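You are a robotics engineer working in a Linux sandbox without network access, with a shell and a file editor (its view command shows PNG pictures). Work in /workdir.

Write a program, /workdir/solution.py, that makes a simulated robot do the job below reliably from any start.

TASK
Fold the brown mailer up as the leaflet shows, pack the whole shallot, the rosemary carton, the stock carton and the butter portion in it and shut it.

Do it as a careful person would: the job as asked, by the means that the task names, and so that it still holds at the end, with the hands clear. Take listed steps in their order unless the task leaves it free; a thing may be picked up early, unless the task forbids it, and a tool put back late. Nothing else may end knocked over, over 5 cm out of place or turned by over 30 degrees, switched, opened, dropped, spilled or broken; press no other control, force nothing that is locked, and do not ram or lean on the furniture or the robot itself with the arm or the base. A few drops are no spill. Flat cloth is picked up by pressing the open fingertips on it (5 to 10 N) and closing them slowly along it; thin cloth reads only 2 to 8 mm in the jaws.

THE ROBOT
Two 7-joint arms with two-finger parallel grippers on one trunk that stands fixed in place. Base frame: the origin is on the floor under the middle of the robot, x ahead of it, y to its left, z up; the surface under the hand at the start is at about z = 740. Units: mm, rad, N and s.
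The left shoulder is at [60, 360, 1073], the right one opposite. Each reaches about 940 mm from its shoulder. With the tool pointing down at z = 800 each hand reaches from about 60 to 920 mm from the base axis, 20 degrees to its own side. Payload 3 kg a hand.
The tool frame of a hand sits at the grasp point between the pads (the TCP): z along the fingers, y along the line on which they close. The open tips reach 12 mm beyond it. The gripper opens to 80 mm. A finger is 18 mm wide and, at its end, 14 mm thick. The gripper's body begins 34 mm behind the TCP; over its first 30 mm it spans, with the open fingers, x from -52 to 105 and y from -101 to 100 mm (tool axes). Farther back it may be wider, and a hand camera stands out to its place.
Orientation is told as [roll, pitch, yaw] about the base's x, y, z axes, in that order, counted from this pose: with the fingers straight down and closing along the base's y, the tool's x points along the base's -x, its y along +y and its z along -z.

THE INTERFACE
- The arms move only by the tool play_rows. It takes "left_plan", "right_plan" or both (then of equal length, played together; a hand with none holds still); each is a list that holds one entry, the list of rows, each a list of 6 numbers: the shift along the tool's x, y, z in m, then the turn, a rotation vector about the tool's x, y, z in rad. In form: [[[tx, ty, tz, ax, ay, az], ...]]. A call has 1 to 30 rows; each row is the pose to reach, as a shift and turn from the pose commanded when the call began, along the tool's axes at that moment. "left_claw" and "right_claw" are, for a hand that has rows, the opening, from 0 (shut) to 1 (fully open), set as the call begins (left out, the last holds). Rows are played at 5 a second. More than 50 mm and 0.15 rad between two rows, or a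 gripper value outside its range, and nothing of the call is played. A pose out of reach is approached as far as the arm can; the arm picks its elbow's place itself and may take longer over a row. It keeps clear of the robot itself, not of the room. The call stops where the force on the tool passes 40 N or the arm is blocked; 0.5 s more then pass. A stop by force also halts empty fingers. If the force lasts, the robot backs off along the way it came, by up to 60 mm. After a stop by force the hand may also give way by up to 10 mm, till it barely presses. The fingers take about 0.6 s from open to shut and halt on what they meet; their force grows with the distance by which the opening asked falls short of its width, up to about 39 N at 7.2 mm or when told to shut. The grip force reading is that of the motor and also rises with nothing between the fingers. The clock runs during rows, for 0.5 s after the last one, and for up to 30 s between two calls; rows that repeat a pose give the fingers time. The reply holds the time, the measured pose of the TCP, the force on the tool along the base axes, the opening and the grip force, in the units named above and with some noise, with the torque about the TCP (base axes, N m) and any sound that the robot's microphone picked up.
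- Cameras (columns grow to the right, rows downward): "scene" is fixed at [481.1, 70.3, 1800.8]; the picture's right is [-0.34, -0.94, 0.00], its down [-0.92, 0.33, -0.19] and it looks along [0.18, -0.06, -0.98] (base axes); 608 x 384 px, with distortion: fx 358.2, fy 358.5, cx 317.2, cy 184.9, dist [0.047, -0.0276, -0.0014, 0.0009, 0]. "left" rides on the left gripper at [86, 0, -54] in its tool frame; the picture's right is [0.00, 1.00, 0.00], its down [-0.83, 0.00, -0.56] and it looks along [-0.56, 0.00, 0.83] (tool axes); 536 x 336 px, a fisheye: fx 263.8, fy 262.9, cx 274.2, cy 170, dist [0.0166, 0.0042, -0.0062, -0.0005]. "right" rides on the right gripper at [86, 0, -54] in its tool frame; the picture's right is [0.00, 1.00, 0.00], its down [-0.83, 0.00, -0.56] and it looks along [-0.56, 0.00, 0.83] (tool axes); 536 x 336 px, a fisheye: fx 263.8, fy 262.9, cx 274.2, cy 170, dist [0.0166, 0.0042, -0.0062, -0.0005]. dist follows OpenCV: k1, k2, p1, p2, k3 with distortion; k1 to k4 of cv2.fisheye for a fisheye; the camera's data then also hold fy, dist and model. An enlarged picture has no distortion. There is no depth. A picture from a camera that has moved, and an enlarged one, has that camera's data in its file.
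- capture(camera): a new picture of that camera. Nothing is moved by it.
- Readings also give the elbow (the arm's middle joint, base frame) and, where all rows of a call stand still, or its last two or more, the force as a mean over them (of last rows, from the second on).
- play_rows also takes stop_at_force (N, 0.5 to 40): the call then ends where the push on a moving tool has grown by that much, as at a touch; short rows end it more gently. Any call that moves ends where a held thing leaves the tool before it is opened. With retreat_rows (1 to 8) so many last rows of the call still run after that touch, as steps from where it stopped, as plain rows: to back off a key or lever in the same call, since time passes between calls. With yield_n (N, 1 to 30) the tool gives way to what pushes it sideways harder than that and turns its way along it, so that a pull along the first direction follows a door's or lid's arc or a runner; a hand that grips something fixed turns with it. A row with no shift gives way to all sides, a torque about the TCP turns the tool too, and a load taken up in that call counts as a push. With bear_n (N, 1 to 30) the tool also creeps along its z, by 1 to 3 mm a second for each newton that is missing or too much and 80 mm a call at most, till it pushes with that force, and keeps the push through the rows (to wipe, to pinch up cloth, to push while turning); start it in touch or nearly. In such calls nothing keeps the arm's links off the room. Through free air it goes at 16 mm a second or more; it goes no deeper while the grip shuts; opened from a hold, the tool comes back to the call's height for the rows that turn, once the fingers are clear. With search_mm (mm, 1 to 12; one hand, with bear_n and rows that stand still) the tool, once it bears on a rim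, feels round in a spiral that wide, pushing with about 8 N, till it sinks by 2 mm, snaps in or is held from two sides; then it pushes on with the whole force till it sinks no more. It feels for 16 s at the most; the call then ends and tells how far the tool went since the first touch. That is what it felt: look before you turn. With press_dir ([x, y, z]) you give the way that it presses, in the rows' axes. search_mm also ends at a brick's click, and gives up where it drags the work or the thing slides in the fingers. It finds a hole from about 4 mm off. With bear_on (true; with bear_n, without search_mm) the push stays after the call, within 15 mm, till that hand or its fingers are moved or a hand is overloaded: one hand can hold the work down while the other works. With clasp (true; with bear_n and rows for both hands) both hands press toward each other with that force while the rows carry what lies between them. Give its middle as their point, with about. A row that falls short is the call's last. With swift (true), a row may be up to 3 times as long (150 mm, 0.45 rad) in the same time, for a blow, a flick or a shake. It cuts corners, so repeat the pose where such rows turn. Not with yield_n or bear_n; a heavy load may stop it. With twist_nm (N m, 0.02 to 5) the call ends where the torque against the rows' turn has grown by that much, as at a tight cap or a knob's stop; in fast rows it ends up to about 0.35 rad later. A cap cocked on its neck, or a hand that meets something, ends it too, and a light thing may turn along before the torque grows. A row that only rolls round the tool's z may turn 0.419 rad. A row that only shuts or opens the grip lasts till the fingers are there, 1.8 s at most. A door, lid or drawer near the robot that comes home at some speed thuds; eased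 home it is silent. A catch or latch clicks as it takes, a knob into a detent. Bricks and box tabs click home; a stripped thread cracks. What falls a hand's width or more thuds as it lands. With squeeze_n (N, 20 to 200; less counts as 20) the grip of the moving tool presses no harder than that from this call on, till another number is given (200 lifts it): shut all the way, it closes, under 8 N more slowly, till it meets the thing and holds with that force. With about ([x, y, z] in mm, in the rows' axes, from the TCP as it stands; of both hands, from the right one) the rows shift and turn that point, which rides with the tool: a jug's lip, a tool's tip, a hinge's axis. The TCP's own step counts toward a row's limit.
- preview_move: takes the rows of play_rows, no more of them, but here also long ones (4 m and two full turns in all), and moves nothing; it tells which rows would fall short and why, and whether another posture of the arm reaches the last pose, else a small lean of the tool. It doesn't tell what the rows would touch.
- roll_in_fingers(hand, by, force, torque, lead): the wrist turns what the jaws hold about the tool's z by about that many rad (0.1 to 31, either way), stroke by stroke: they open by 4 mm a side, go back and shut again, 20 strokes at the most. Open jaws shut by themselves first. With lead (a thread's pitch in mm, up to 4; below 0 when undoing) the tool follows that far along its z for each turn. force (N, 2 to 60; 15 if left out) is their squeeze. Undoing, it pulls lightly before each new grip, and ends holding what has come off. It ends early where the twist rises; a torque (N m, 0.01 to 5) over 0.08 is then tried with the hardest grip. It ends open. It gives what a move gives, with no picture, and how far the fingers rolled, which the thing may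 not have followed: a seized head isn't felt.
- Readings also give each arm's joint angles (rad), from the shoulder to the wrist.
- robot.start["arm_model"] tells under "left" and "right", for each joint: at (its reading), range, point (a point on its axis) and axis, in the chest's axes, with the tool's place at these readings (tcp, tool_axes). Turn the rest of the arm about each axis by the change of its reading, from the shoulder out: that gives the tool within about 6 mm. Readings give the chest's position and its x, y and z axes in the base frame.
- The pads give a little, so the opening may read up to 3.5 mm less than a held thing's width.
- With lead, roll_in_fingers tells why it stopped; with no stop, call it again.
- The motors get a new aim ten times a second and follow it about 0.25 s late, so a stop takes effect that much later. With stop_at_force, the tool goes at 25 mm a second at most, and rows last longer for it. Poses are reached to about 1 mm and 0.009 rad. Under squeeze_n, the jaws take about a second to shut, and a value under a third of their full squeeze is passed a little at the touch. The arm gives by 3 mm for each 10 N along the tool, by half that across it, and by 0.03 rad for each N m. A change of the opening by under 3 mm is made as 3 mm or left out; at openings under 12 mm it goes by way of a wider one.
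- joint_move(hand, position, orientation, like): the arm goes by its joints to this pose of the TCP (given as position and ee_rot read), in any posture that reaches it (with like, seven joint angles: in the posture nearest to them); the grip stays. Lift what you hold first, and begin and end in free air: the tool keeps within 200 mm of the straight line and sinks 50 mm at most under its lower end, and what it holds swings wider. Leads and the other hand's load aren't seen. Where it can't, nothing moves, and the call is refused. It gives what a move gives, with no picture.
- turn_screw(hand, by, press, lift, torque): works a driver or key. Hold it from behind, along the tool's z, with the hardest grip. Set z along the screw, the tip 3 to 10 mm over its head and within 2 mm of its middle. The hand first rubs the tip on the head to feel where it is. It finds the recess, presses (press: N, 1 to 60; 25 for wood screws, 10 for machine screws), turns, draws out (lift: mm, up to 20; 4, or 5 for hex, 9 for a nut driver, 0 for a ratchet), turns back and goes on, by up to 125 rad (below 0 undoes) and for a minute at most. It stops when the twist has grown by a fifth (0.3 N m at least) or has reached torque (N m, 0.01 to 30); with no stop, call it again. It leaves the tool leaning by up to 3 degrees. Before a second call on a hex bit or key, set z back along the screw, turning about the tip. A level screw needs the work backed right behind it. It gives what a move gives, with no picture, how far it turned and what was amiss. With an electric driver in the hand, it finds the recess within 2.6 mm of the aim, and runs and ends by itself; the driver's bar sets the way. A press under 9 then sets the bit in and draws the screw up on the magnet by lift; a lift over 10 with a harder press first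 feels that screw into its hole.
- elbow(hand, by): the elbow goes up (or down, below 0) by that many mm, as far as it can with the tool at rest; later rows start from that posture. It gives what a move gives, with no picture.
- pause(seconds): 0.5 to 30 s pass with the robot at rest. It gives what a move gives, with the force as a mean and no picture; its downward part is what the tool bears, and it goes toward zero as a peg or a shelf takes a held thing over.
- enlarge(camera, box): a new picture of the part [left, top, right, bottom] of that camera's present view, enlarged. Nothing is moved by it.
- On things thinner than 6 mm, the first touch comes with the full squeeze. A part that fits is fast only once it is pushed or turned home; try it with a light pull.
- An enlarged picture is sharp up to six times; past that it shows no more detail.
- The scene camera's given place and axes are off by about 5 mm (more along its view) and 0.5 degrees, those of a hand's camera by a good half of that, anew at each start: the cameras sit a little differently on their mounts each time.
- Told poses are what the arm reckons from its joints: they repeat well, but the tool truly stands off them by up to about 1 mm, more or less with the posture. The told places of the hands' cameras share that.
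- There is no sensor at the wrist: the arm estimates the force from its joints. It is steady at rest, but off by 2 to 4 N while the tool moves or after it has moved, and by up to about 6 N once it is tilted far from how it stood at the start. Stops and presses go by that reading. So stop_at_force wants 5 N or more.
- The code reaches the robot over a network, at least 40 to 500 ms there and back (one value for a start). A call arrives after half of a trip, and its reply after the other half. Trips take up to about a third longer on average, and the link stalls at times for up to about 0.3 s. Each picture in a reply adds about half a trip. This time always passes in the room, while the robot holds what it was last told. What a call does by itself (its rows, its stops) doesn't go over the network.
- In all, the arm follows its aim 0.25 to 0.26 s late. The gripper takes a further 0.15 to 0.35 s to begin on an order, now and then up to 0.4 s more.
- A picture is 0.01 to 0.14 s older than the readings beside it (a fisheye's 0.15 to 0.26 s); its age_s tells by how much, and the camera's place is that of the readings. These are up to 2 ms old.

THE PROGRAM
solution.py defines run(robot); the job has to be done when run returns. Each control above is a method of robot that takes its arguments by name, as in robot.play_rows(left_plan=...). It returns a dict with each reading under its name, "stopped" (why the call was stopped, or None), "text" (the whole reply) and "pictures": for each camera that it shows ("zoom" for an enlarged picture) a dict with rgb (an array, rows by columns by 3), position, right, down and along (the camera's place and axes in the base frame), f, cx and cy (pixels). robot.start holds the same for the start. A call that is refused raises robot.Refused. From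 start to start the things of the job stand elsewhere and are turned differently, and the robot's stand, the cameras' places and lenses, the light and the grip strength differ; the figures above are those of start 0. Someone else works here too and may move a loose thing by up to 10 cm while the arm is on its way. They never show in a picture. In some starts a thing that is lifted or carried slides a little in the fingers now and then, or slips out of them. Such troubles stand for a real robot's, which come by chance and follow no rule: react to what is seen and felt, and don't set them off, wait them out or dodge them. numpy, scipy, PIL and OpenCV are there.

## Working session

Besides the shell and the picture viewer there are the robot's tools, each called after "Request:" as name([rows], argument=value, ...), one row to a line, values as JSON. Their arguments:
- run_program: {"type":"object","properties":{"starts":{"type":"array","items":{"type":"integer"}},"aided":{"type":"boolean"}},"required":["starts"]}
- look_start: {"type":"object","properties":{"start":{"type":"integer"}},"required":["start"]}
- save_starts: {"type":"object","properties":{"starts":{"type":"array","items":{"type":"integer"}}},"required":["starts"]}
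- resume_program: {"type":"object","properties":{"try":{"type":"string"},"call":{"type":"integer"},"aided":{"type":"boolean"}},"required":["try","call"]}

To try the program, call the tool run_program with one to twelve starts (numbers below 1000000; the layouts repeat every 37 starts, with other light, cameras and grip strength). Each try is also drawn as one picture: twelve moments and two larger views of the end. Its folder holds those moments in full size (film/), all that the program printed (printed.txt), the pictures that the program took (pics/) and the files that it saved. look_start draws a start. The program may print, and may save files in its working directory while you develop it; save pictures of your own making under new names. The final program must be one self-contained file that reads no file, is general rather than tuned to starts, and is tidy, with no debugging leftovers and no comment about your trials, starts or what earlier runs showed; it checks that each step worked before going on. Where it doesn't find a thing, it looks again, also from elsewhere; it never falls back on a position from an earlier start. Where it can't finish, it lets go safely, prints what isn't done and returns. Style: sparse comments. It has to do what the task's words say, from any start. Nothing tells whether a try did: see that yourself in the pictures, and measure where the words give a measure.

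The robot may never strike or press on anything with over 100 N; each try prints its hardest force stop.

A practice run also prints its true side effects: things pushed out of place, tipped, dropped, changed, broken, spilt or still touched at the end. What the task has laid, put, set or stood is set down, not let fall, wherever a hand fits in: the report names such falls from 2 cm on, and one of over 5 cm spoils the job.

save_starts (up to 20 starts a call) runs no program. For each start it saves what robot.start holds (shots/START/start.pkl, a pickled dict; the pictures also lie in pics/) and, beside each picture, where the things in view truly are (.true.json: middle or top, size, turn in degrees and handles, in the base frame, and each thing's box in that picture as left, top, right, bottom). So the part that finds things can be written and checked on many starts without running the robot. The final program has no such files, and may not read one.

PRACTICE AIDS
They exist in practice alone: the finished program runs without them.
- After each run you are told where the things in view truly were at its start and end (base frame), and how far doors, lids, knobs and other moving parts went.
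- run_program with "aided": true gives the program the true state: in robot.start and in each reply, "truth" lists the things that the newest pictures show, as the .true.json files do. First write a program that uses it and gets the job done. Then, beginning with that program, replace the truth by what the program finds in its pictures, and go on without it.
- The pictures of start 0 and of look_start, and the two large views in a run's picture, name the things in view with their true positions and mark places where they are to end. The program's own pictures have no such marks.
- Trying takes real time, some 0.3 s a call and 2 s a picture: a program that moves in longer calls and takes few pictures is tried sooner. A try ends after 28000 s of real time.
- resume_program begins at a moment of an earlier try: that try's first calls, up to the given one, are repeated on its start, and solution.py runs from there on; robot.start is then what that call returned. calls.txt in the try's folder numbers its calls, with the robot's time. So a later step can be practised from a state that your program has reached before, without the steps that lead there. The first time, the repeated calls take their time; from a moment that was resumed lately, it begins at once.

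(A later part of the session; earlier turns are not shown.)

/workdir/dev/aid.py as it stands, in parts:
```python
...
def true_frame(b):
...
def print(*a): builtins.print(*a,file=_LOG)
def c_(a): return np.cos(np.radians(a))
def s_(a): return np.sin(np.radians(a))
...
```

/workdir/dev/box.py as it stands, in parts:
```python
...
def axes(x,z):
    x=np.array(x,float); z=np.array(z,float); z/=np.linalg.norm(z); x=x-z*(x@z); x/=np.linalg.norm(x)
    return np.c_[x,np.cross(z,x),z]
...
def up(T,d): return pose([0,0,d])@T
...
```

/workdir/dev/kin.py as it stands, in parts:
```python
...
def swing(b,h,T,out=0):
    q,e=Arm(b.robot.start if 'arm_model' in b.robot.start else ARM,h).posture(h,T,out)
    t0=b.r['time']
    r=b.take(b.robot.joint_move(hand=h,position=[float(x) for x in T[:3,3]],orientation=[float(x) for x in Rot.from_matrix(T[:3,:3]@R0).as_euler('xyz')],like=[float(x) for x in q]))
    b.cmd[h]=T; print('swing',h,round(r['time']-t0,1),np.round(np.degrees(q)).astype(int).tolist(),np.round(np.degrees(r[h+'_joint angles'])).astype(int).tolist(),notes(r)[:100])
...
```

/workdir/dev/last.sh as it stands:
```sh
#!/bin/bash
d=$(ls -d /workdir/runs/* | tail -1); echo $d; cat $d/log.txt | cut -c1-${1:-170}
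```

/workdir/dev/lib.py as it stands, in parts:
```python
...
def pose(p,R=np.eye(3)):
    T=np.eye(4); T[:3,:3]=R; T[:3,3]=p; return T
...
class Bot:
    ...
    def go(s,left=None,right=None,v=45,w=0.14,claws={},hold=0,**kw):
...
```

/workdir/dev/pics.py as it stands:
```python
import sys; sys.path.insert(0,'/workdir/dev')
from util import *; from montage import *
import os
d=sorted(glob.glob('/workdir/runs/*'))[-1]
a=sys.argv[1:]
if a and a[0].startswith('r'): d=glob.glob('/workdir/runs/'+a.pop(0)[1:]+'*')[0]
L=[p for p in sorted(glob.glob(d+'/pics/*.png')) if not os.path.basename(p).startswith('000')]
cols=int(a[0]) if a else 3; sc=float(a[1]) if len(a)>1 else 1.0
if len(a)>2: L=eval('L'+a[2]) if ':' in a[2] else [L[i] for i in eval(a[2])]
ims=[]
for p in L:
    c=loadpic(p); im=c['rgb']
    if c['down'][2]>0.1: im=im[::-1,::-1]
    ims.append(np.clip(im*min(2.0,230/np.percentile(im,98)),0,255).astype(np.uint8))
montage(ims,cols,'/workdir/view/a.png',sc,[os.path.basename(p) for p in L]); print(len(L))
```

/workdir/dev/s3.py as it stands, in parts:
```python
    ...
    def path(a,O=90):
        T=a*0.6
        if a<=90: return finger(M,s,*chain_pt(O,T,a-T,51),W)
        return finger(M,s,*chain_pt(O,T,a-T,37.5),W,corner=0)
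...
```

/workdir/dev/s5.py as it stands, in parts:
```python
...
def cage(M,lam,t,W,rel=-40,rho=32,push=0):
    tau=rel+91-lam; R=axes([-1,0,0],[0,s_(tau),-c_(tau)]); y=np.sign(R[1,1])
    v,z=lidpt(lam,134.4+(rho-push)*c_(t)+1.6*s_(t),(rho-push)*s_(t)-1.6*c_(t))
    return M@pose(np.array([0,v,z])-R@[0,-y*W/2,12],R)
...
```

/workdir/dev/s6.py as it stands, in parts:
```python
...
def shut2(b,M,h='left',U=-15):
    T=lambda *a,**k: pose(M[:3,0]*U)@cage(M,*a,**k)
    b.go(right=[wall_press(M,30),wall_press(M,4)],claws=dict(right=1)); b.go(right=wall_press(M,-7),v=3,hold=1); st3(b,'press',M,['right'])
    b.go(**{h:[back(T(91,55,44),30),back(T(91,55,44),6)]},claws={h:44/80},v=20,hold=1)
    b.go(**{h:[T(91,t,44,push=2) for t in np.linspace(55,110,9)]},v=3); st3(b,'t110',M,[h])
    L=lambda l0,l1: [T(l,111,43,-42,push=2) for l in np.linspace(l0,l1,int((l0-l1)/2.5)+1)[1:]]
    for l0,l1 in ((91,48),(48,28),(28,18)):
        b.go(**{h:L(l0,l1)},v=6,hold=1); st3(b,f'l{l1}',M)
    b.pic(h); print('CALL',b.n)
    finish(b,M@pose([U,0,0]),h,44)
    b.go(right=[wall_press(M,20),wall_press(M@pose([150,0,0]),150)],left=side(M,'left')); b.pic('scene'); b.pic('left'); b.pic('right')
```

```bash
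cd /workdir; cat runs/065*/log.txt | cut -c1-240 | tail -20; echo; cat runs/066*/log.txt | cut -c1-240 | tail -20; echo; cat runs/067*/log.txt | cut -c1-240 | tail; echo;  cat runs/064*/log.txt | cut -c1-240 | tail -20; echo;  cat runs/063*/log.txt | cut -c1-240 | tail -20
```

```text
2 t110 l(0 68 189) F(-1 -2 6) w45.1 F=90 lid=2 tuck=102 LT=88 RT=87 LI=91 RI=92 LW=94 RW=96  c(1 0 2) y0 t0 
3 l57 l(0 -14 152) F(0 1 2) w44.9 F=90 lid=39 tuck=104 LT=88 RT=87 LI=91 RI=92 LW=94 RW=96  c(2 5 1) y0 t0 
ABORT 5 right hand out of reach, approached as far as the arm can: row 5 (row 5: the arm would meet the other arm; short by 5.0 mm and 0.0 rad)

0 start l(-1 -20 152) F(0 -1 1) w44.7 r(9 85 50) F(1 7 -1) w75.9 F=90 B=91 lid=41 tuck=101 RO=90 LT=88 RT=87 RI=92 LW=94 RW=96  c(0 -0 1) y-0 t0 right hand out of reach, approached as far as the arm can: row 5 (row 5: the arm would mee
1 l40 l(-0 -24 139) F(1 -3 3) w44.7 r(9 84 50) F(1 5 -1) w75.9 F=90 B=91 lid=46 tuck=112 RO=90 LT=88 RT=87 RI=92 LW=94 RW=96  c(1 -0 1) y-0 t0 
2 l30 l(-0 -36 120) F(3 -2 3) w44.9 r(9 84 50) F(1 4 -1) w75.9 F=90 B=91 lid=56 tuck=114 RO=90 LT=88 RT=87 RI=92 LW=94 RW=96  c(1 -1 1) y-0 t0 
4 l24 l(0 -41 110) F(2 -2 4) w45.0 r(9 84 50) F(0 4 -0) w75.9 F=90 B=91 lid=62 tuck=114 LFe=90 LT=88 RT=87 RI=92 LW=94 RW=96  c(1 -1 1) y-0 t0 
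5 l18 l(-0 -45 98) F(3 -2 3) w45.1 r(9 84 50) F(-0 4 -1) w75.9 F=90 B=91 lid=68 tuck=114 LFe=90 LT=88 RT=87 RI=92 LW=94 RW=96  c(1 -1 1) y-0 t0 
CALL 6
7 rel l(1 -60 100) F(2 -1 2) w59.8 F=89 B=91 lid=69 tuck=78 LFe=90 LT=88 RT=87 RI=92 LW=94 RW=96  c(2 -7 1) y-0 t0 
9 l5 l(-0 -62 87) F(2 0 3) w59.5 F=89 lid=83 tuck=67 LFe=90 LT=88 RT=87 LI=91 RI=92 LW=94 RW=96  c(0 -6 1) y-0 t0 
10 l0 l(-0 -62 80) F(-4 -5 18) w58.6 F=91 lid=87 tuck=48 LFe=90 LT=88 RT=87 LI=91 RI=92 LW=94 RW=96  c(0 -6 1) y-0 t0 
11 held l(-0 -62 80) F(-4 -5 18) w58.6 F=91 lid=87 tuck=46 LFe=90 LT=88 RT=87 LI=91 RI=92 LW=94 RW=96  c(0 -6 1) y-0 t0 
12 off l(-0 -63 198) F(1 0 -1) w59.5 F=91 lid=54 tuck=56 LFe=90 RO=90 LT=88 RT=87 RI=92 LW=94 RW=96  c(1 -12 1) y-0 t0 
13 end l(0 -63 198) F(1 0 -1) w59.5 F=91 lid=54 tuck=56 LFe=90 RO=90 LT=88 RT=87 RI=92 LW=94 RW=96  c(1 -12 1) y-0 t0 

rear tip 19.897200420177782 95.1821670464996 31.111385210722133
1 roll l(0 -46 94) F(1 -2 4) w44.2 F=90 B=91 lid=75 tuck=101 LO=90 LT=88 RT=87 LI=91 RI=92 LW=94 RW=96  c(2 0 1) y-0 t0 
GAP 15
2 l6 l(-1 -46 88) F(2 0 2) w44.1 F=90 B=91 lid=83 tuck=96 LO=90 LT=88 RT=87 LI=91 RI=92 LW=94 RW=96  c(1 0 1) y-0 t0 
GAP 14
3 l0 l(-0 -46 75) F(1 1 3) w43.6 F=90 B=91 lid=91 tuck=89 LO=90 LT=88 RT=87 LI=91 RI=92 LW=94 RW=96  c(1 0 1) y-0 t0 
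4 held l(-0 -46 75) F(1 1 2) w43.8 F=90 B=91 lid=91 tuck=89 LO=90 LT=88 RT=87 LI=91 RI=92 LW=94 RW=96  c(1 0 1) y-0 t0 
5 off l(-0 -46 198) F(1 0 -2) w43.9 B=91 lid=91 tuck=89 LO=90 RO=90 LT=88 RT=87 LI=91 RI=92 LW=94 RW=96  c(1 -1 1) y-0 t0 
6 end l(-0 -46 198) F(1 0 -2) w43.9 B=91 lid=91 tuck=89 LO=90 RO=90 LT=88 RT=87 LI=91 RI=92 LW=94 RW=96  c(1 -1 1) y-0 t0 

swing right 5.3 [-38, 49, 58, 94, -29, 90, -149] [-37, 48, 58, 94, -28, 89, -149] 
swing left 3.5 [-18, 43, 69, 91, -33, 81, -36] [-17, 42, 67, 92, -32, 80, -37] 
CALL 4
6 t110 l(-0 68 188) F(-1 -1 6) w45.1 F=90 lid=2 tuck=103 LT=88 RT=87 LI=91 RI=92 LW=94 RW=96  c(0 0 2) y0 t0 
7 l57 l(0 1 164) F(1 1 3) w44.9 F=90 lid=30 tuck=105 LT=88 RT=87 LI=91 RI=92 LW=94 RW=96  c(1 3 1) y0 t0 
SHORT right 58 0.0 right hand out of reach, approached as far as the arm can: row 5 (row 5: the arm would meet the other arm; short by 10.0 mm and 0.0 rad)
ABORT 8 right hand out of reach, approached as far as the arm can: row 5 (row 5: the arm would meet the other arm; short by 10.0 mm and 0.0 rad)

CALL 6
7 c0 l(0 76 219) F(-1 0 -1) w43.9 B=90 tuck=55 LBe=90 RBe=90 LT=88 RT=87 LI=91 RI=92 LW=94 RW=96  c(0 0 1) y0 t0 
9 t80 l(0 68 203) F(-2 -0 3) w44.5 F=90 B=90 lid=2 tuck=69 LBe=90 LO=90 RO=90 LT=88 LI=91 LW=94 RW=96  c(0 0 2) y0 t0 
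10 t110 l(-0 68 188) F(0 -2 5) w45.0 F=90 B=90 lid=2 tuck=104 LBe=90 LO=90 RO=90 LT=88 LI=91 LW=94 RW=96  c(0 0 2) y0 t0 
11 caged l(-0 67 187) F(-1 -1 5) w44.9 F=90 B=90 lid=2 tuck=103 LBe=90 LO=90 RO=90 LT=88 LI=91 LW=94 RW=96  c(0 0 2) y0 t0 
CALL 11
12 l72 l(0 28 180) F(1 -0 5) w44.5 F=90 B=91 lid=18 tuck=105 LBe=90 LO=90 RO=90 LT=88 LI=91 LW=94 RW=96  c(1 1 1) y0 t0 
13 l58 l(1 1 166) F(1 -1 4) w44.9 F=90 B=91 lid=30 tuck=103 LBe=90 LO=90 RO=90 LT=88 LI=91 LW=94 RW=96  c(1 3 1) y0 t0 
14 l42 l(-0 -23 143) F(2 -1 3) w45.1 F=90 B=91 lid=46 tuck=100 LBe=90 LO=90 RO=90 LT=88 LI=91 LW=94 RW=96  c(1 6 1) y0 t0 
15 l30 l(0 -37 121) F(1 -2 3) w44.9 F=90 B=91 lid=60 tuck=87 LBe=90 LO=90 RO=90 LT=88 LI=91 LW=94 RW=96  c(1 14 1) y0 t0 
LEFT TOOL 4 7 'stopped in row 4 (left hand): the held thing left the tool; the commanded pose is now the measured one'
19 l24 l(-0 -42 109) F(0 1 1) w44.1 F=90 lid=67 tuck=76 LFe=90 LO=90 LT=88 RT=87 LI=91 LW=94 RW=96  c(0 20 1) y0 t0 
20 l19 l(-0 -45 100) F(2 0 2) w44.2 F=90 lid=72 tuck=71 LFe=90 RO=90 LT=88 RT=87 LI=91 LW=94 RW=96  c(0 23 1) y0 t0 
CALL 22
23 rel l(-0 -60 103) F(2 1 1) w60.4 F=90 lid=72 tuck=62 LFe=90 RO=90 LT=88 RT=87 LI=91 LW=94 RW=96  c(1 15 1) y-1 t0 
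24 l5 l(-1 -63 87) F(-0 0 2) w60.1 F=90 lid=84 tuck=62 LFe=90 RO=90 LT=88 RT=87 LI=91 LW=94 RW=96  c(1 12 1) y-1 t0 
25 l0 l(-0 -63 81) F(-4 -3 17) w59.2 F=91 lid=87 tuck=45 LFe=90 RO=90 LT=88 RT=87 LI=91 LW=94 RW=96  c(2 12 1) y-1 t0 
26 held l(0 -63 80) F(-3 -3 16) w59.5 F=91 lid=87 tuck=40 LFe=90 RO=90 LT=88 RT=87 LI=91 LW=94 RW=96  c(2 12 1) y-1 t0 
27 off l(-0 -63 199) F(0 -0 0) w60.1 F=91 lid=56 tuck=49 LFe=90 LO=90 LT=88 RT=87 LI=91 LW=94 RW=96  c(1 7 1) y0 t0 
28 end l(-0 -63 198) F(-0 -0 0) w60.1 F=91 lid=56 tuck=49 LFe=90 LO=90 LT=88 RT=87 LI=91 LW=94 RW=96  c(1 7 1) y0 t0 
```

```bash
cd /workdir; cat >> dev/s6.py <<'EOF'
def wall_press(M,z=0,u=104.5,s=1):
    R=axes([0,0,1],[-s*c_(8),0,-s_(8)])
    return M@pose(np.array([s*u,0,66.3+z])-R@[-9,0,12],R)
EOF
python3 - <<'EOF'
s=open('/workdir/dev/s6.py').read()
s=s.replace("b.go(right=[wall_press(M,30),wall_press(M,4)],claws=dict(right=1)); b.go(right=wall_press(M,-7),v=3,hold=1)","b.go(right=[wall_press(M,20,150),wall_press(M,4)],claws=dict(right=1)); b.go(right=wall_press(M,-5),v=3,hold=1)")
s=s.replace("b.go(right=[wall_press(M,20),wall_press(M@pose([150,0,0]),150)]","b.go(right=[wall_press(M,20),wall_press(M,150,250)]")
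open('/workdir/dev/s6.py','w').write(s)
EOF
cat > dev/m.py <<'EOF'
def main(b):
    M=true_frame(b); b.go(left=up(b.cmd['left'],150),right=wall_press(M,40,200))
    swing(b,'left',up(cage(M@pose([-40,0,0]),91,55,44,-10),60),40); print('CALL',b.n); shut2(b,M,U=0)
EOF
dev/mk.sh dev/aid.py dev/box.py dev/clr.py dev/kin.py dev/s2.py dev/s3.py dev/s4.py dev/s5.py dev/s6.py dev/m.py; sed -n '283,290p' runs/070*/calls.txt | cut -c1-200
```

```text
283 773.2 s play_rows
284 775.0 s play_rows
285 776.8 s play_rows
286 779.2 s play_rows
287 783.2 s joint_move
288 784.6 s play_rows
289 788.2 s joint_move
290 789.7 s play_rows
```

Request:
resume_program(try="070_start5", call=285, aided=true)

```text
start 5: the program ran to its end; ended at 818 s after 18 calls; force stops 0; side effects: none; picture: runs/071_start5/film.png
truly, at the start (base frame, mm): brown mailer middle [613.0, 9.0, 742.0], turned -172.0 degrees; whole shallot middle [640.0, 304.0, 755.0], turned -166.0 degrees; brown mailer inside top [614.0, 5.0, 743.0], turned -172.0 degrees; rosemary carton middle [480.0, 249.0, 751.0], turned -50.0 degrees; stock carton middle [588.0, -419.0, 751.0], turned 68.0 degrees; butter portion middle [448.0, -336.0, 751.0], turned 58.0 degrees; brown mailer right lid wing middle [523.0, -208.0, 742.0], turned to 0.0 degrees (shut 90.0, open 0.0); brown mailer front wall middle [599.0, 108.0, 742.0], turned to -0.0 degrees (shut 90.0, open 0.0); brown mailer lid middle [642.0, -189.0, 742.0], turned to -0.0 degrees (shut 90.0, open 0.0); brown mailer tuck flap middle [655.0, -283.0, 742.0], turned to 0.0 degrees (shut 90.0, open 0.0); brown mailer left front ear middle [734.0, 126.0, 742.0], turned to -0.0 degrees (shut 90.0, open 0.0); brown mailer right back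 ear middle [493.0, -109.0, 742.0], turned to -0.0 degrees (shut 90.0, open 0.0); brown mailer right front ear middle [465.0, 88.0, 742.0], turned to -0.0 degrees (shut 90.0, open 0.0); brown mailer back wall middle [628.0, -91.0, 742.0], turned to 0.0 degrees (shut 90.0, open 0.0); brown mailer left outer wall middle [752.0, 29.0, 742.0], turned to 0.0 degrees (shut 90.0, open 0.0); brown mailer right outer wall middle [475.0, -11.0, 742.0], turned to 0.0 degrees (shut 90.0, open 0.0)
truly, at the end (base frame, mm): brown mailer middle [505.0, -5.0, 741.0], turned -93.0 degrees; brown mailer right wall top middle [499.0, -110.0, 805.0], turned to 86.9 degrees (shut 90.0, open 0.0); brown mailer right outer wall middle [498.0, -113.0, 773.0], turned to 89.6 degrees (shut 90.0, open 0.0); brown mailer right lid wing middle [498.0, -99.0, 781.0], turned to 94.4 degrees (shut 90.0, open 0.0); brown mailer right inner wall middle [499.0, -106.0, 774.0], turned to 92.4 degrees (shut 90.0, open 0.0); decaf pod middle [482.0, 520.0, 762.0], turned 60.0 degrees; dark roast pod middle [400.0, 520.0, 762.0], turned -40.0 degrees; brown mailer left wall top middle [511.0, 100.0, 805.0], turned to 89.6 degrees (shut 90.0, open 0.0); brown mailer left outer wall middle [511.0, 104.0, 773.0], turned to 89.6 degrees (shut 90.0, open 0.0); brown mailer left inner wall middle [511.0, 97.0, 774.0], turned to 89.7 degrees (shut 90.0, open 0.0); brown mailer left lid wing middle [509.0, 91.0, 781.0], turned to 94.0 degrees (shut 90.0, open 0.0); brown mailer lid middle [505.0, -5.0, 804.0], turned to 88.9 degrees (shut 90.0, open 0.0); dark roast pod middle [482.0, 600.0, 762.0], turned 10.0 degrees; decaf pod middle [400.0, 600.0, 762.0], turned -90.0 degrees; brown mailer tuck flap middle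 [438.0, -1.0, 776.0], turned to 90.7 degrees (shut 90.0, open 0.0); brown mailer back wall middle [573.0, -9.0, 773.0], turned to 91.2 degrees (shut 90.0, open 0.0)
truly, parts that move: brown mailer right lid wing turns from 90 (shut) to 0 (open) degrees: 0 at the start, 0 to 158.9 on the way, 94.4 at the end; brown mailer front wall turns from 90 (shut) to 0 (open) degrees: -0 at the start, -0 to 90.1 on the way, 89.1 at the end; brown mailer lid turns from 90 (shut) to 0 (open) degrees: -0 at the start, -1.6 to 88.9 on the way, 88.9 at the end; brown mailer tuck flap turns from 90 (shut) to 0 (open) degrees: 0 at the start, 0 to 110.8 on the way, 90.7 at the end; brown mailer left front ear turns from 90 (shut) to 0 (open) degrees: -0 at the start, -0 to 89.6 on the way, 89.6 at the end; brown mailer right back ear turns from 90 (shut) to 0 (open) degrees: -0 at the start, -0 to -0 on the way, -0 at the end; brown mailer right front ear turns from 90 (shut) to 0 (open) degrees: -0 at the start, -0 to 89.7 on the way, 89.7 at the end; brown mailer back wall turns from 90 (shut) to 0 (open) degrees: 0 at the start, 0 to 91.2 on the way, 91.2 at the end
```

```bash
cd /workdir; dev/last.sh 230
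```

```text
/workdir/runs/071_start5
swing left 3.5 [-26, 42, 73, 97, -34, 80, -39] [-25, 40, 71, 97, -32, 79, -41] 
CALL 2
4 press r(116 0 76) F(0 1 12) w80.0 F=90 B=90 lid=1 tuck=55 RFe=90 RO=90 RT=87 RI=92 LW=94 RW=94  c(0 0 1) y0 t0 
6 t110 l(-0 68 189) F(-3 -2 6) w45.3 F=90 B=90 lid=2 tuck=102 RFe=90 RO=90 RT=87 RI=92 LW=94 RW=94  c(-1 0 1) y0 t0 
7 l48 l(0 -14 152) F(3 1 4) w45.0 r(116 0 76) F(1 2 13) w80.0 F=90 lid=37 tuck=109 RFe=90 RO=90 LT=90 RT=87 RI=92 LW=94 RW=94  c(0 0 1) y0 t0 
8 l28 l(0 -39 118) F(1 -2 4) w45.0 r(116 0 76) F(1 2 12) w80.0 F=90 lid=58 tuck=111 RFe=90 RO=90 LT=90 RT=87 RI=92 LW=94 RW=94  c(-1 0 1) y0 t0 
9 l18 l(-0 -46 98) F(-1 -2 2) w45.1 r(116 0 76) F(1 2 12) w80.0 F=90 lid=68 tuck=111 RFe=90 RO=90 LT=90 RT=87 RI=92 LW=94 RW=94  c(-1 0 1) y0 t0 
CALL 10
rear tip 19.57040721439541 96.69752337426887 31.0
11 roll l(-0 -48 94) F(-0 1 2) w44.2 F=89 lid=76 tuck=100 LFe=90 RO=90 LT=90 RT=87 LI=90 RI=92 LW=94 RW=94  c(-1 0 1) y0 t0 
12 l6 l(-0 -48 89) F(1 1 2) w44.1 F=89 lid=82 tuck=97 LFe=90 RO=90 LT=90 RT=87 LI=90 RI=92 LW=94 RW=94  c(-1 0 1) y0 t0 
13 l0 l(-0 -49 78) F(1 -0 2) w43.9 F=89 lid=89 tuck=91 LFe=90 RO=90 LT=90 RT=87 LI=90 RI=92 LW=94 RW=94  c(-1 0 1) y0 t0 
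14 off l(0 -48 199) F(0 1 -0) w43.9 F=89 B=91 lid=89 tuck=91 LFe=90 RO=90 LT=90 RT=87 RI=92 LW=94 RW=94  c(-1 0 1) y0 t0 
```

View /workdir/runs/071_start5/film.png

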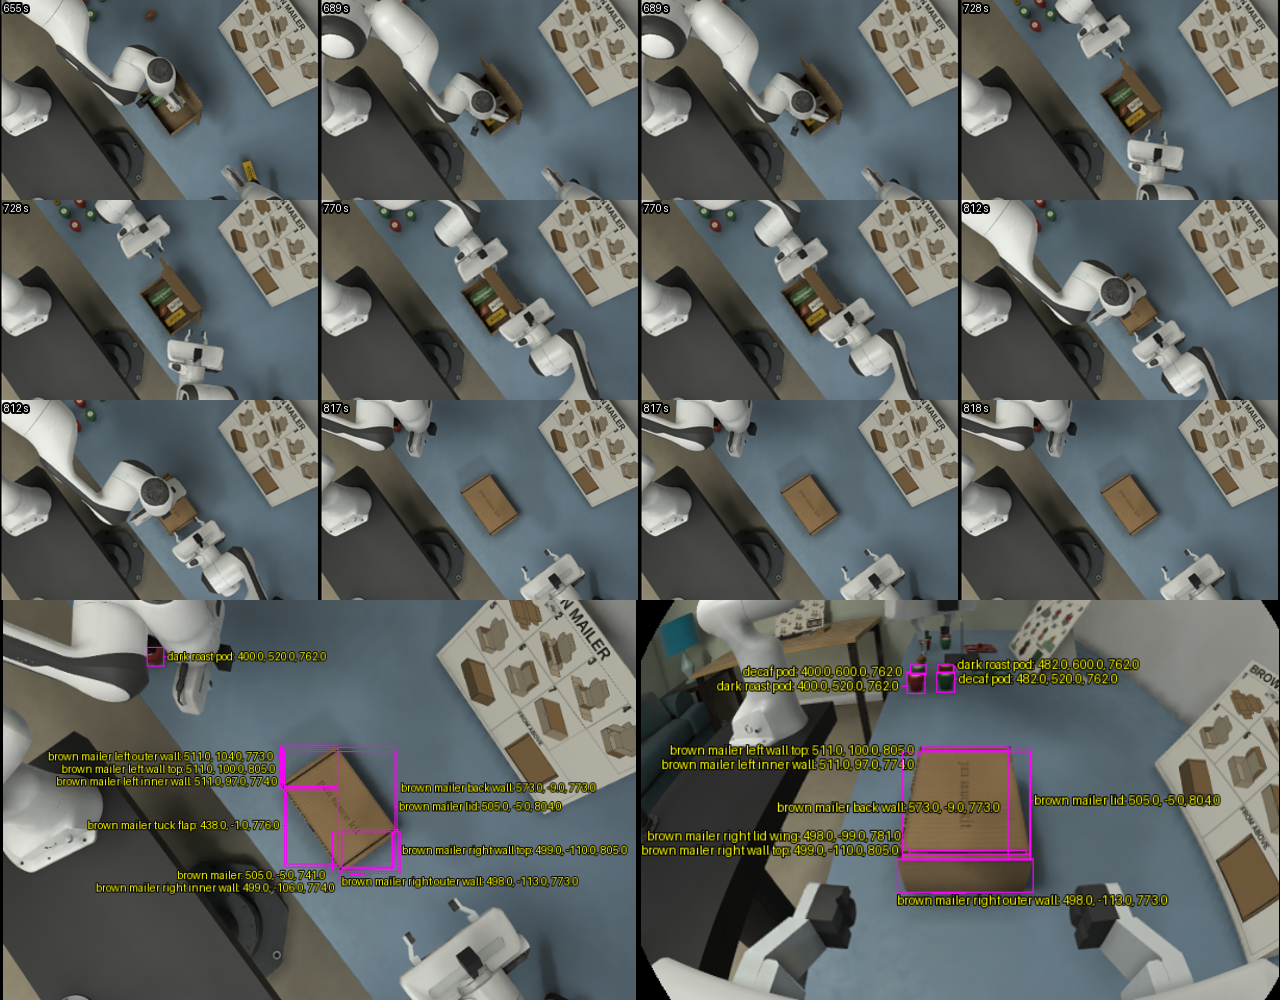

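```bash
cd /workdir
python3 dev/pics.py 2 1.0; cat runs/071*/printed.txt | tail -5; awk 'NR%6==0' runs/071*/calls.txt | tr '\n' ';'
```

```text
4
6 19.1 s play_rows;12 47.3 s play_rows;18 60.7 s play_rows;24 72.5 s play_rows;30 86.0 s play_rows;36 103.4 s play_rows;42 117.3 s play_rows;48 143.3 s pause;54 161.8 s play_rows;60 187.6 s play_rows;66 207.3 s play_rows;72 218.5 s play_rows;78 243.7 s pause;84 269.2 s pause;90 285.2 s play_rows;96 296.7 s capture;102 322.3 s play_rows;108 347.7 s play_rows;114 361.4 s play_rows;120 377.0 s play_rows;126 390.5 s play_rows;132 405.3 s pause;138 416.0 s play_rows;144 432.0 s pause;150 451.1 s pause;156 470.5 s play_rows;162 490.2 s play_rows;168 509.2 s joint_move;174 520.0 s play_rows;180 533.6 s play_rows;186 547.0 s play_rows;192 557.1 s play_rows;198 568.9 s play_rows;204 582.5 s play_rows;210 599.5 s play_rows;216 618.0 s joint_move;222 633.2 s play_rows;228 644.1 s play_rows;234 655.0 s capture;240 672.0 s play_rows;246 682.9 s play_rows;252 696.0 s play_rows;258 710.1 s play_rows;264 725.3 s play_rows;270 741.2 s play_rows;276 754.6 s play_rows;282 771.3 s play_rows;288 784.4 s play_rows;294 802.2 s play_rows;300 816.2 s play_rows;
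```

View /workdir/view/a.png

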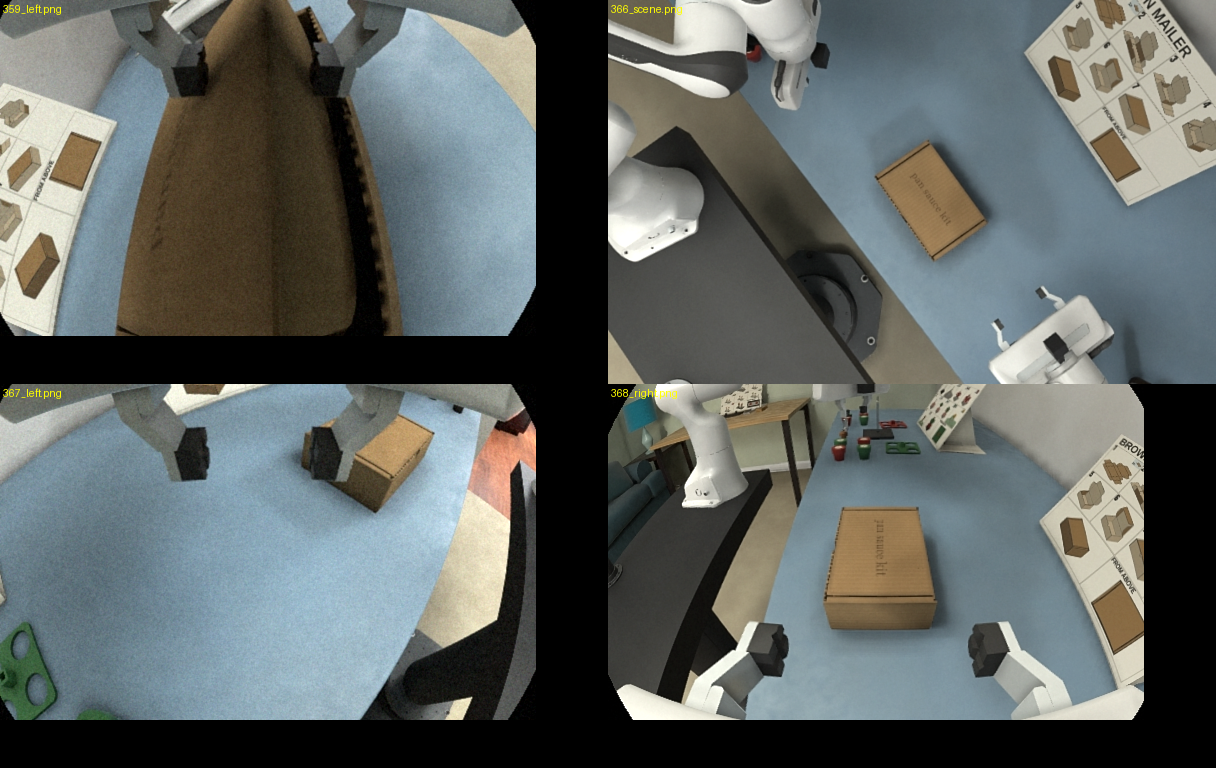

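View /workdir/view/m0.png

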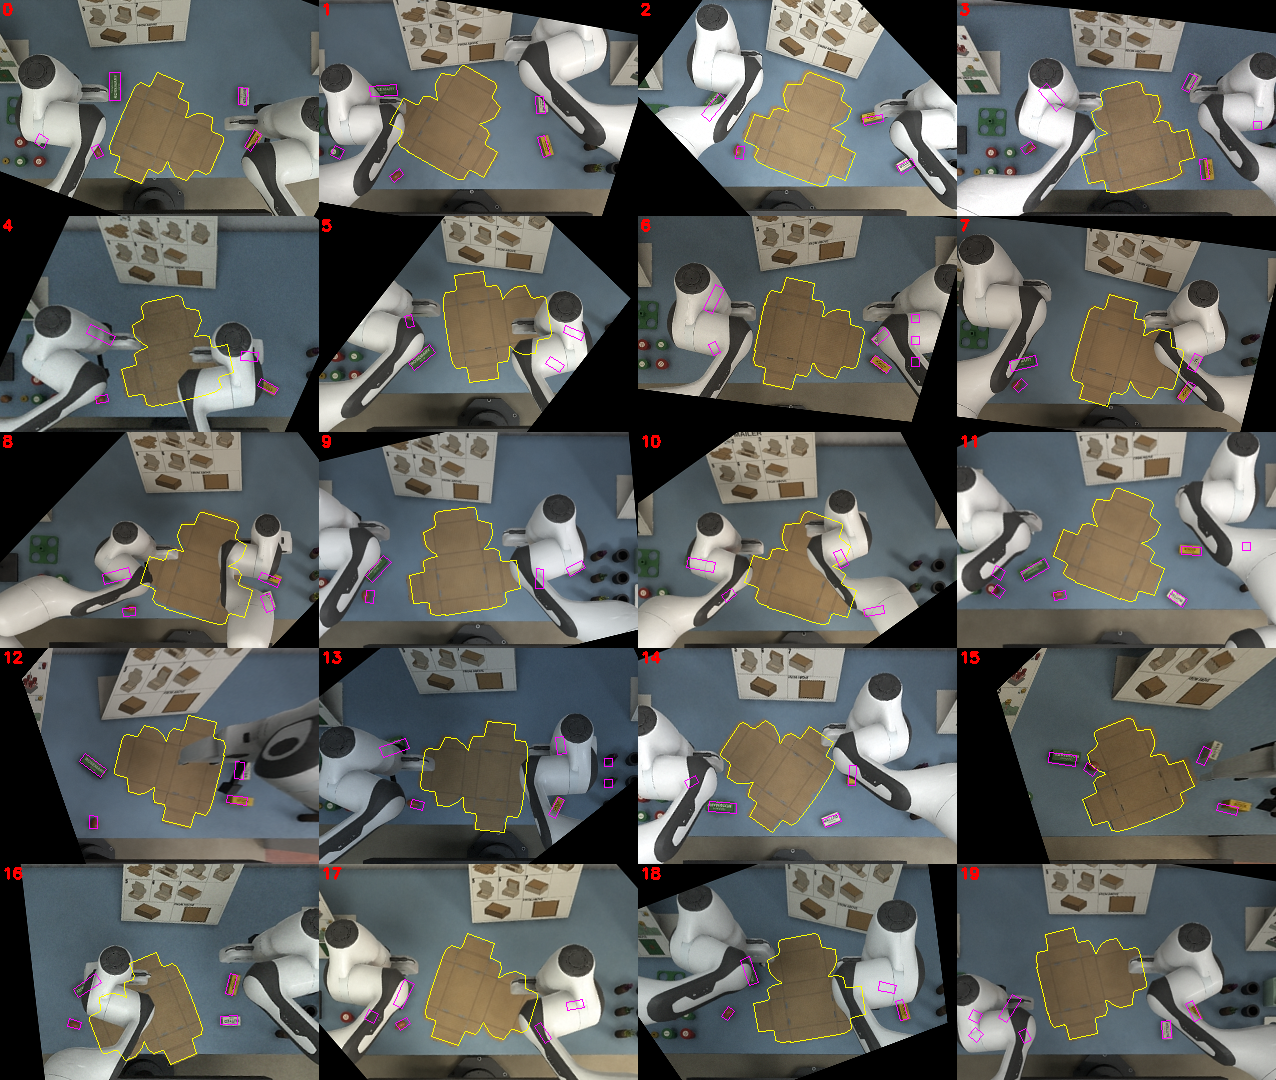

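View /workdir/view/m1.png

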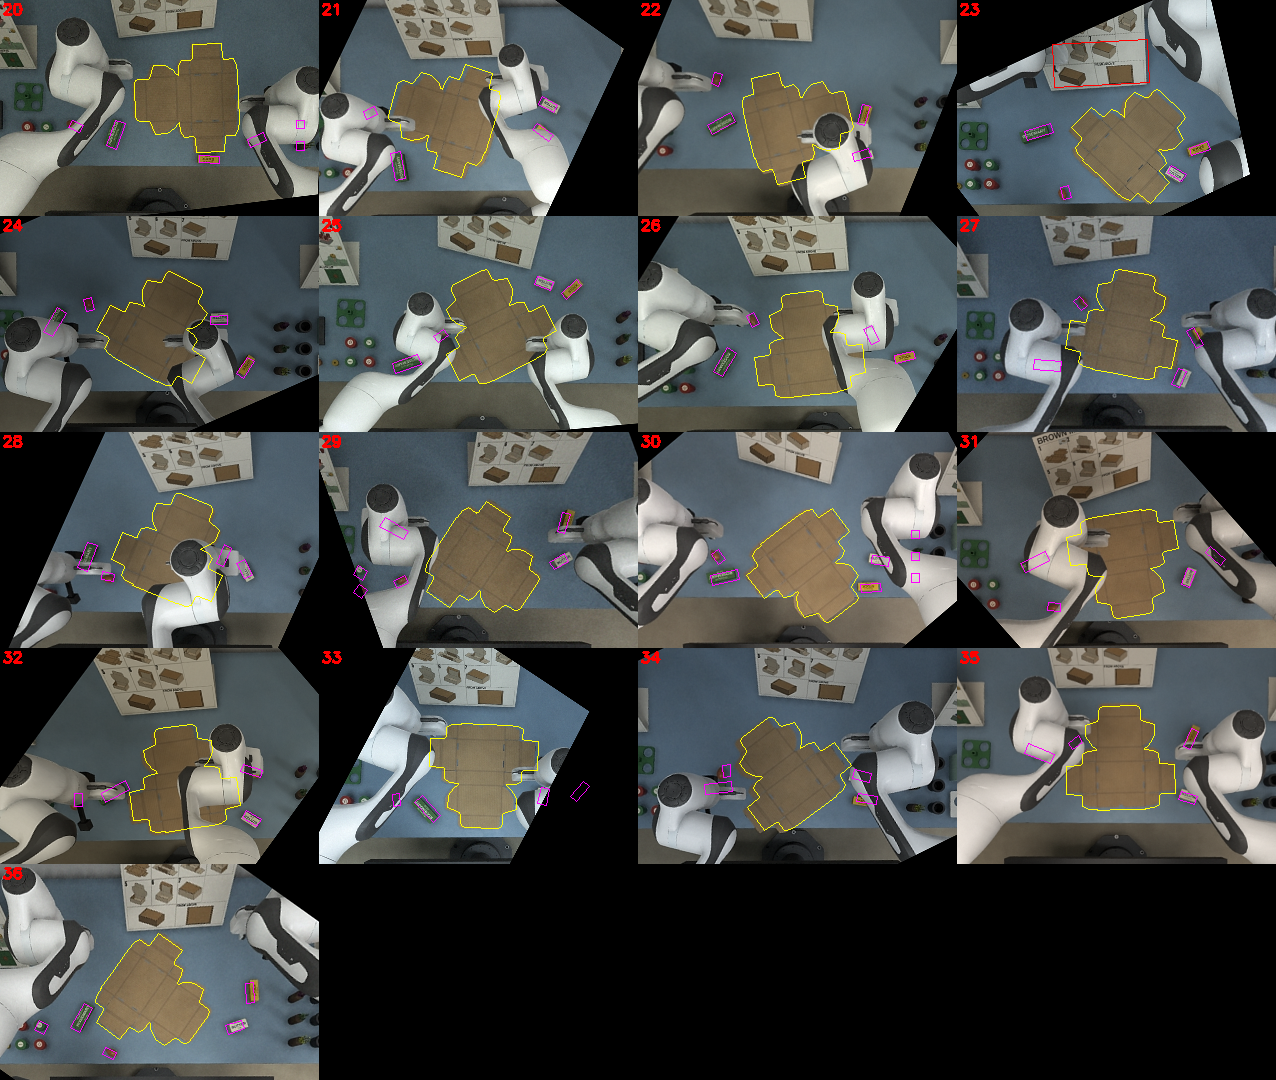

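```bash
cd /workdir; ls runs/037* runs/034*; for r in 034 035 036 037; do echo == $r; cat runs/$r*/log.txt | cut -c1-200; done; python3 - <<'EOF'
import sys; sys.path.insert(0,'dev')
from util import *
s=pickle.load(open('shots/5/start.pkl','rb'))
print(s.keys()); print({k:(v if k!='rgb' else v.shape) for k,v in s['pictures']['left'].items()})
EOF
```

```text
runs/034_start5:
calls.txt
film
film.png
log.txt
pics
printed.txt
solution.py

runs/037_start5:
calls.txt
film
film.png
log.txt
pics
printed.txt
solution.py
== 034
2 hold l(-26 -100 45) F(-2 1 0) w2.9 r(1 306 18) F(4 -1 20) w79.3 F=55  c(0 -0 2) y0 t0 
CALL 2
3 (10, 60, -2) l(-26 -85 76) F(-2 -2 -1) w2.9 F=63 B=4 lid=4  c(0 1 16) y0 t8 
4 (20, 65, -4) l(-26 -65 101) F(-2 -8 0) w3.1 F=72 B=9 lid=7  c(0 3 29) y0 t16 
5 (45, 55, -4) l(-26 -19 150) F(-1 -7 3) w4.6 F=69 B=31 lid=9  c(0 17 55) y0 t40 
6 (70, 28, -4) l(-26 29 182) F(-1 -4 3) w3.6 F=36 B=67 lid=1  c(0 43 66) y0 t68 
7 (87, 12, -7) l(-26 69 190) F(-2 -3 7) w4.3 F=22 B=84  c(0 62 70) y0 t84 
8 free l(-26 70 190) F(1 -4 8) w4.0 r(150 721 311) F(-0 -2 -1) w79.8 F=21 B=85  c(0 63 70) y0 t85 
CALL 8
9 (110, 15, -7) l(-26 145 174) F(-2 -0 8) w3.3 F=22 B=107  c(0 91 68) y0 t108 
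10 (125, 15, -7) l(-25 187 149) F(-1 4 7) w3.3 F=20 B=123  c(1 107 60) y0 t123 
11 (138, 15, -7) l(-23 212 118) F(-1 -0 6) w3.1 F=18 B=136 lid=2 LO=-1  c(2 113 50) y-1 t138 
14 (110, 15, -6) l(-26 145 170) F(-0 2 2) w2.9 F=12 B=114 LO=-1 RO=-1  c(0 85 65) y0 t114 
15 (85, 20, -3) l(-26 71 190) F(-1 1 10) w2.9 F=16 B=90 LO=-1 RO=-1  c(0 56 70) y0 t90 
16 (60, 30, 0) l(-26 -1 174) F(-1 2 -2) w2.9 F=30 B=64  c(-1 34 62) y0 t60 
17 (30, 45, 0) l(-26 -65 122) F(-0 2 1) w2.9 F=45 B=63  c(0 10 36) y0 t30 
18 (0, 70, 0) l(-26 -87 51) F(-0 1 1) w2.9 F=69 B=63  c(-1 1 2) y0 t0 
CALL 19
SHORT left 17 0.29 left hand out of reach, approached as far as the arm can: row 6 (row 6: joint 6, 7 at its end (1 is at the shoulder); short by 5.0 mm and 0.087 rad)
20 (0, 100, 0) l(-27 -76 54) F(2 -0 3) w2.9 F=82 B=66  c(-1 -1 1) y0 t0 left hand out of reach, approached as far as the arm can: row 6 (row 6: joint 6, 7 at its 
SHORT left 30 0.55 left hand out of reach, approached as far as the arm can: row 1 (row 1: joint 6, 7 at its end (1 is at the shoulder); short by 4.0 mm and 0.07 rad)
21 (0, 115, 0) l(-28 -76 54) F(2 -0 3) w2.9 F=83 B=66  c(-2 -1 1) y-1 t0 left hand out of reach, approached as far as the arm can: row 1 (row 1: joint 6, 7 at its 
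SHORT left 40 0.76 left hand out of reach, approached as far as the arm can: row 1 (row 1: joint 6, 7 at its end (1 is at the shoulder); short by 4.0 mm and 0.07 rad)
22 (0, 127, 0) l(-28 -76 54) F(2 0 5) w2.9 F=82 B=66  c(-2 -1 1) y-1 t0 left hand out of reach, approached as far as the arm can: row 1 (row 1: joint 6, 7 at its 
SHORT left 7 0.11 left hand out of reach, approached as far as the arm can: row 1 (row 1: joint 6, 7 at its end (1 is at the shoulder); short by 4.0 mm and 0.07 rad)
24 (0, 90, 0) l(-28 -76 54) F(3 1 7) w3.0 F=82 B=66  c(-2 -1 1) y-1 t0 left hand out of reach, approached as far as the arm can: row 1 (row 1: joint 6, 7 at its 
CALL 24
== 035
0 s l(-26 -100 45) F(-2 2 2) w2.9 q[-53,44,55,144,3,11,-189] F=55  c(0 -0 2) y0 t0 
2 hold l(-26 -100 45) F(-2 1 0) w2.9 q[-53,44,55,144,3,11,-189] r(1 306 18) F(4 -1 20) w79.3 q[50,29,-28,138,87,37,-146] F=55  c(0 -0 2) y0 t0 
CALL 2
3 (10, 60, -2) l(-26 -85 76) F(-2 -2 -1) w2.9 q[-36,26,48,145,3,14,-174] F=63 B=4 lid=4  c(0 1 16) y0 t8 
4 (20, 65, -4) l(-26 -65 101) F(-2 -7 0) w3.1 q[-14,16,32,142,-11,23,-153] F=72 B=9 lid=7  c(0 3 28) y0 t16 
5 (45, 55, -4) l(-26 -19 150) F(-2 -7 3) w4.6 q[-2,13,30,133,-23,44,-134] F=69 B=31 lid=9  c(0 17 55) y0 t40 
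6 (70, 28, -4) l(-26 29 182) F(-1 -5 4) w3.4 q[0,12,33,128,-19,48,-134] F=35 B=67 lid=1  c(0 43 67) y0 t68 
7 (87, 12, -7) l(-26 70 190) F(-1 -3 8) w4.0 q[4,16,34,123,-21,52,-129] F=21 B=84  c(0 63 70) y0 t84 
8 free l(-26 70 190) F(1 -2 10) w3.8 q[4,15,34,123,-21,52,-129] r(150 721 311) F(-1 -2 -2) w79.8 q[-13,-36,-27,152,-18,62,-27] F=20 B=85  c(0 63 70) y0 t85 
CALL 8
9 (110, 15, -7) l(-26 145 174) F(-1 0 9) w3.3 q[25,37,28,93,-37,87,-114] F=21 B=108  c(0 91 67) y0 t108 
10 (125, 15, -7) l(-25 186 148) F(-0 3 6) w3.1 q[39,54,23,69,-42,107,-114] F=20 B=123  c(1 106 59) y0 t124 
11 (138, 15, -7) l(-23 212 118) F(2 -0 6) w3.1 q[69,85,-45,28,2,122,-139] F=18 B=136 lid=1 LO=-1  c(2 113 49) y0 t138 
14 (110, 15, -6) l(-26 144 171) F(-0 2 2) w2.9 q[86,43,-47,96,5,77,-141] F=12 B=114 LO=-1 RO=-1  c(0 85 65) y0 t114 
15 (85, 20, -3) l(-26 71 190) F(0 1 9) w2.9 q[88,22,-52,121,7,54,-148] F=16 B=90 LO=-1 RO=-1  c(0 56 70) y0 t90 
16 (60, 30, 0) l(-26 -1 174) F(0 2 -1) w2.9 q[81,12,-53,135,15,38,-162] F=30 B=64  c(-1 34 62) y0 t60 
17 (30, 45, 0) l(-26 -65 122) F(-0 3 1) w2.9 q[62,14,-41,141,48,31,-200] F=45 B=63  c(0 10 36) y0 t30 
18 (0, 70, 0) l(-26 -88 51) F(-0 1 0) w2.9 q[1,22,17,141,48,18,-209] F=69 B=63  c(0 1 2) y0 t0 
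CALL 19
SHORT left 16 0.3 left hand out of reach, approached as far as the arm can: row 6 (row 6: joint 6, 7 at its end (1 is at the shoulder); short by 5.0 mm and 0.087 rad)
20 (0, 100, 0) l(-28 -76 54) F(2 -0 2) w2.9 q[40,40,8,104,161,-33,-208] F=82 B=67  c(-2 0 2) y0 t0 left hand out of reach, approached as far as the arm can: row 6 (row 6: joint 6, 7 at its 
SHORT left 30 0.56 left hand out of reach, approached as far as the arm can: row 1 (row 1: joint 6, 7 at its end (1 is at the shoulder); short by 4.0 mm and 0.07 rad)
21 (0, 115, 0) l(-28 -76 54) F(3 -1 4) w2.9 q[40,40,9,104,161,-33,-208] F=82 B=67  c(-2 0 1) y0 t0 left hand out of reach, approached as far as the arm can: row 1 (row 1: joint 6, 7 at its 
SHORT left 40 0.75 left hand out of reach, approached as far as the arm can: row 1 (row 1: joint 6, 7 at its end (1 is at the shoulder); short by 4.0 mm and 0.07 rad)
22 (0, 127, 0) l(-28 -76 54) F(4 0 4) w2.9 q[39,40,10,104,162,-33,-209] F=82 B=67  c(-2 0 1) y0 t0 left hand out of reach, approached as far as the arm can: row 1 (row 1: joint 6, 7 at its 
SHORT left 7 0.11 left hand out of reach, approached as far as the arm can: row 1 (row 1: joint 6, 7 at its end (1 is at the shoulder); short by 4.0 mm and 0.07 rad)
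24 (0, 90, 0) l(-28 -76 54) F(4 1 7) w2.9 q[38,40,10,104,162,-33,-209] F=82 B=67  c(-2 -1 1) y0 t0 left hand out of reach, approached as far as the arm can: row 1 (row 1: joint 6, 7 at its 
CALL 24
== 036
3 pinch l(26 -100 45) F(-1 3 1) w2.9 q[-8,37,33,124,59,14,-32] r(218 361 260) F(-0 -1 1) w79.8 q[18,-23,-21,153,-11,50,5] F=55  c(0 0 2) y-0 t0 
4 s l(27 -100 45) F(-1 2 -0) w2.9 q[-27,24,39,147,68,21,-56] F=55  c(0 -0 2) y0 t0 
6 hold l(26 -99 45) F(-3 2 -0) w2.9 q[-27,24,39,147,68,21,-56] r(1 305 18) F(5 -1 21) w79.3 q[50,29,-28,138,87,37,-146] F=55  c(0 -0 2) y0 t0 
CALL 6
7 (10, 60, -2) l(26 -85 75) F(-2 -4 -1) w2.9 q[-11,14,32,151,47,16,-26] F=63 lid=3  c(0 1 16) y0 t8 
8 (20, 65, -4) l(26 -64 101) F(-1 -7 0) w3.1 q[9,8,14,151,6,20,17] F=72 B=9 lid=7  c(0 4 29) y0 t16 
9 (45, 55, -4) l(26 -20 150) F(-1 -6 2) w4.6 q[18,5,13,142,-16,40,44] F=68 B=31 lid=9  c(0 17 55) y0 t40 
10 (70, 28, -4) l(26 29 182) F(-1 -4 2) w3.6 q[21,4,15,137,-11,45,44] F=35 B=67 lid=1  c(0 44 66) y0 t68 
11 (87, 12, -7) l(26 70 189) F(0 -2 11) w4.5 q[23,8,17,131,-13,49,49] F=24 B=84  c(-1 62 70) y0 t84 
12 free l(26 70 189) F(2 -2 12) w4.6 q[23,7,17,131,-13,49,49] r(149 720 311) F(-1 -1 -0) w79.8 q[-13,-36,-27,152,-18,62,-27] F=24 B=84  c(-1 62 70) y0 t84 
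CALL 12
13 (110, 15, -7) l(25 146 173) F(-2 1 11) w3.8 q[37,29,16,102,-28,82,66] F=23 B=107  c(-1 91 67) y0 t108 
14 (125, 15, -7) l(26 187 146) F(1 2 6) w3.4 q[47,46,13,80,-33,101,67] F=19 B=124  c(0 106 59) y0 t125 
15 (138, 15, -7) l(26 215 116) F(1 1 6) w3.1 q[56,67,8,52,-37,120,63] F=18 B=136 lid=2 RO=-1  c(0 116 50) y0 t138 
18 (110, 15, -6) l(26 145 170) F(0 1 3) w2.9 q[37,29,16,103,-28,81,66] F=12 B=114 LO=-1 RO=-1  c(0 86 65) y0 t114 
19 (85, 20, -3) l(26 71 190) F(2 2 7) w2.9 q[25,9,16,128,-17,54,53] F=16 B=90 LO=-1 RO=-1  c(0 57 70) y0 t90 
20 (60, 30, 0) l(26 -0 174) F(-1 2 -0) w2.9 q[18,1,13,144,0,35,31] F=30 B=64  c(-1 35 62) y0 t60 
21 (30, 45, 0) l(26 -65 122) F(-1 2 1) w2.9 q[13,4,11,152,37,22,-10] F=45 B=63  c(-1 9 37) y0 t30 
22 (0, 70, 0) l(27 -87 52) F(-2 -0 1) w2.9 q[6,17,16,148,61,16,-38] F=69 B=63  c(0 1 2) y0 t1 
23 (0, 100, 0) l(26 -60 54) F(-2 -0 1) w2.9 q[53,19,-25,146,-1,21,30] F=98 B=64  c(-1 2 2) y0 t0 
24 (0, 115, 0) l(26 -46 50) F(0 -0 1) w2.9 q[66,25,-32,139,-12,35,45] F=114 B=66  c(0 2 2) y0 t0 
25 (0, 127, 0) l(26 -37 44) F(0 0 1) w2.9 q[71,32,-33,131,-16,46,52] F=126 B=58  c(0 2 1) y0 t0 
27 (0, 75, 0) l(26 -83 53) F(-1 1 -1) w2.9 q[9,17,15,149,48,13,-24] F=75 B=63  c(0 -0 2) y0 t0 
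28 open l(26 -83 53) F(-1 2 -1) w31.8 q[9,17,15,149,48,13,-24] F=74 B=63  c(0 -0 1) y0 t0 
29 away l(30 -260 260) F(-1 2 -2) w31.8 q[-5,-22,2,153,1,49,-3] F=74  c(0 -0 1) y0 t0 
CALL 29
GAP 0
SHORT right 93 0.01 right hand out of reach, approached as far as the arm can: row 19 (row 19: the arm would meet the other arm; short by 40.0 mm and 0.017 rad)
ABORT 30 right hand out of reach, approached as far as the arm can: row 19 (row 19: the arm would meet the other arm; short by 40.0 mm and 0.017 rad)
== 037
4 pinch r(25 -81 52) F(-1 -0 1) w2.9 q[37,57,27,77,-33,68,74] F=75 B=63  c(0 2 2) y0 t0 
6 turned r(27 -70 55) F(-2 1 -0) w2.9 q[-8,34,45,134,-54,31,-9] F=87 B=64  c(2 0 2) y0 t1 
CALL 6
11 look l(-258 1 119) F(2 1 1) w31.8 q[8,12,-8,142,68,52,-146] r(27 -70 54) F(-1 1 -0) w2.9 q[-8,34,45,134,-54,30,-9] F=87 B=65  c(2 0 2) y0 t0 
dict_keys(['stopped', 'text', 'time', 'left_position', 'left_ee_rot', 'left_wrist_force', 'left_torque', 'left_grip_width', 'left_grip_force', 'left_joint angles', 'left_elbow', 'right_position', 'right_ee_rot', 'right_wrist_force', 'right_torque', 'right_grip_width', 'right_grip_force', 'right_joint angles', 'right_elbow', 'chest position', 'chest axes', 'pictures', 'arm_model'])
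{'position': array([ 511.9,  182.9, 1084.5]), 'right': array([-3.5e-03,  1.0e+00,  3.0e-04]), 'down': array([0.8266, 0.0027, 0.5627]), 'along': array([ 0.5627,  0.0023, -0.8266]), 'f': 263.8, 'cx': 274.2, 'cy': 170.0, 'fy': 262.9, 'dist': array([ 0.0166,  0.0042, -0.0062, -0.0005]), 'model': 'fisheye', 'age_s': 0.236, 'rgb': (336, 536, 3)}
```

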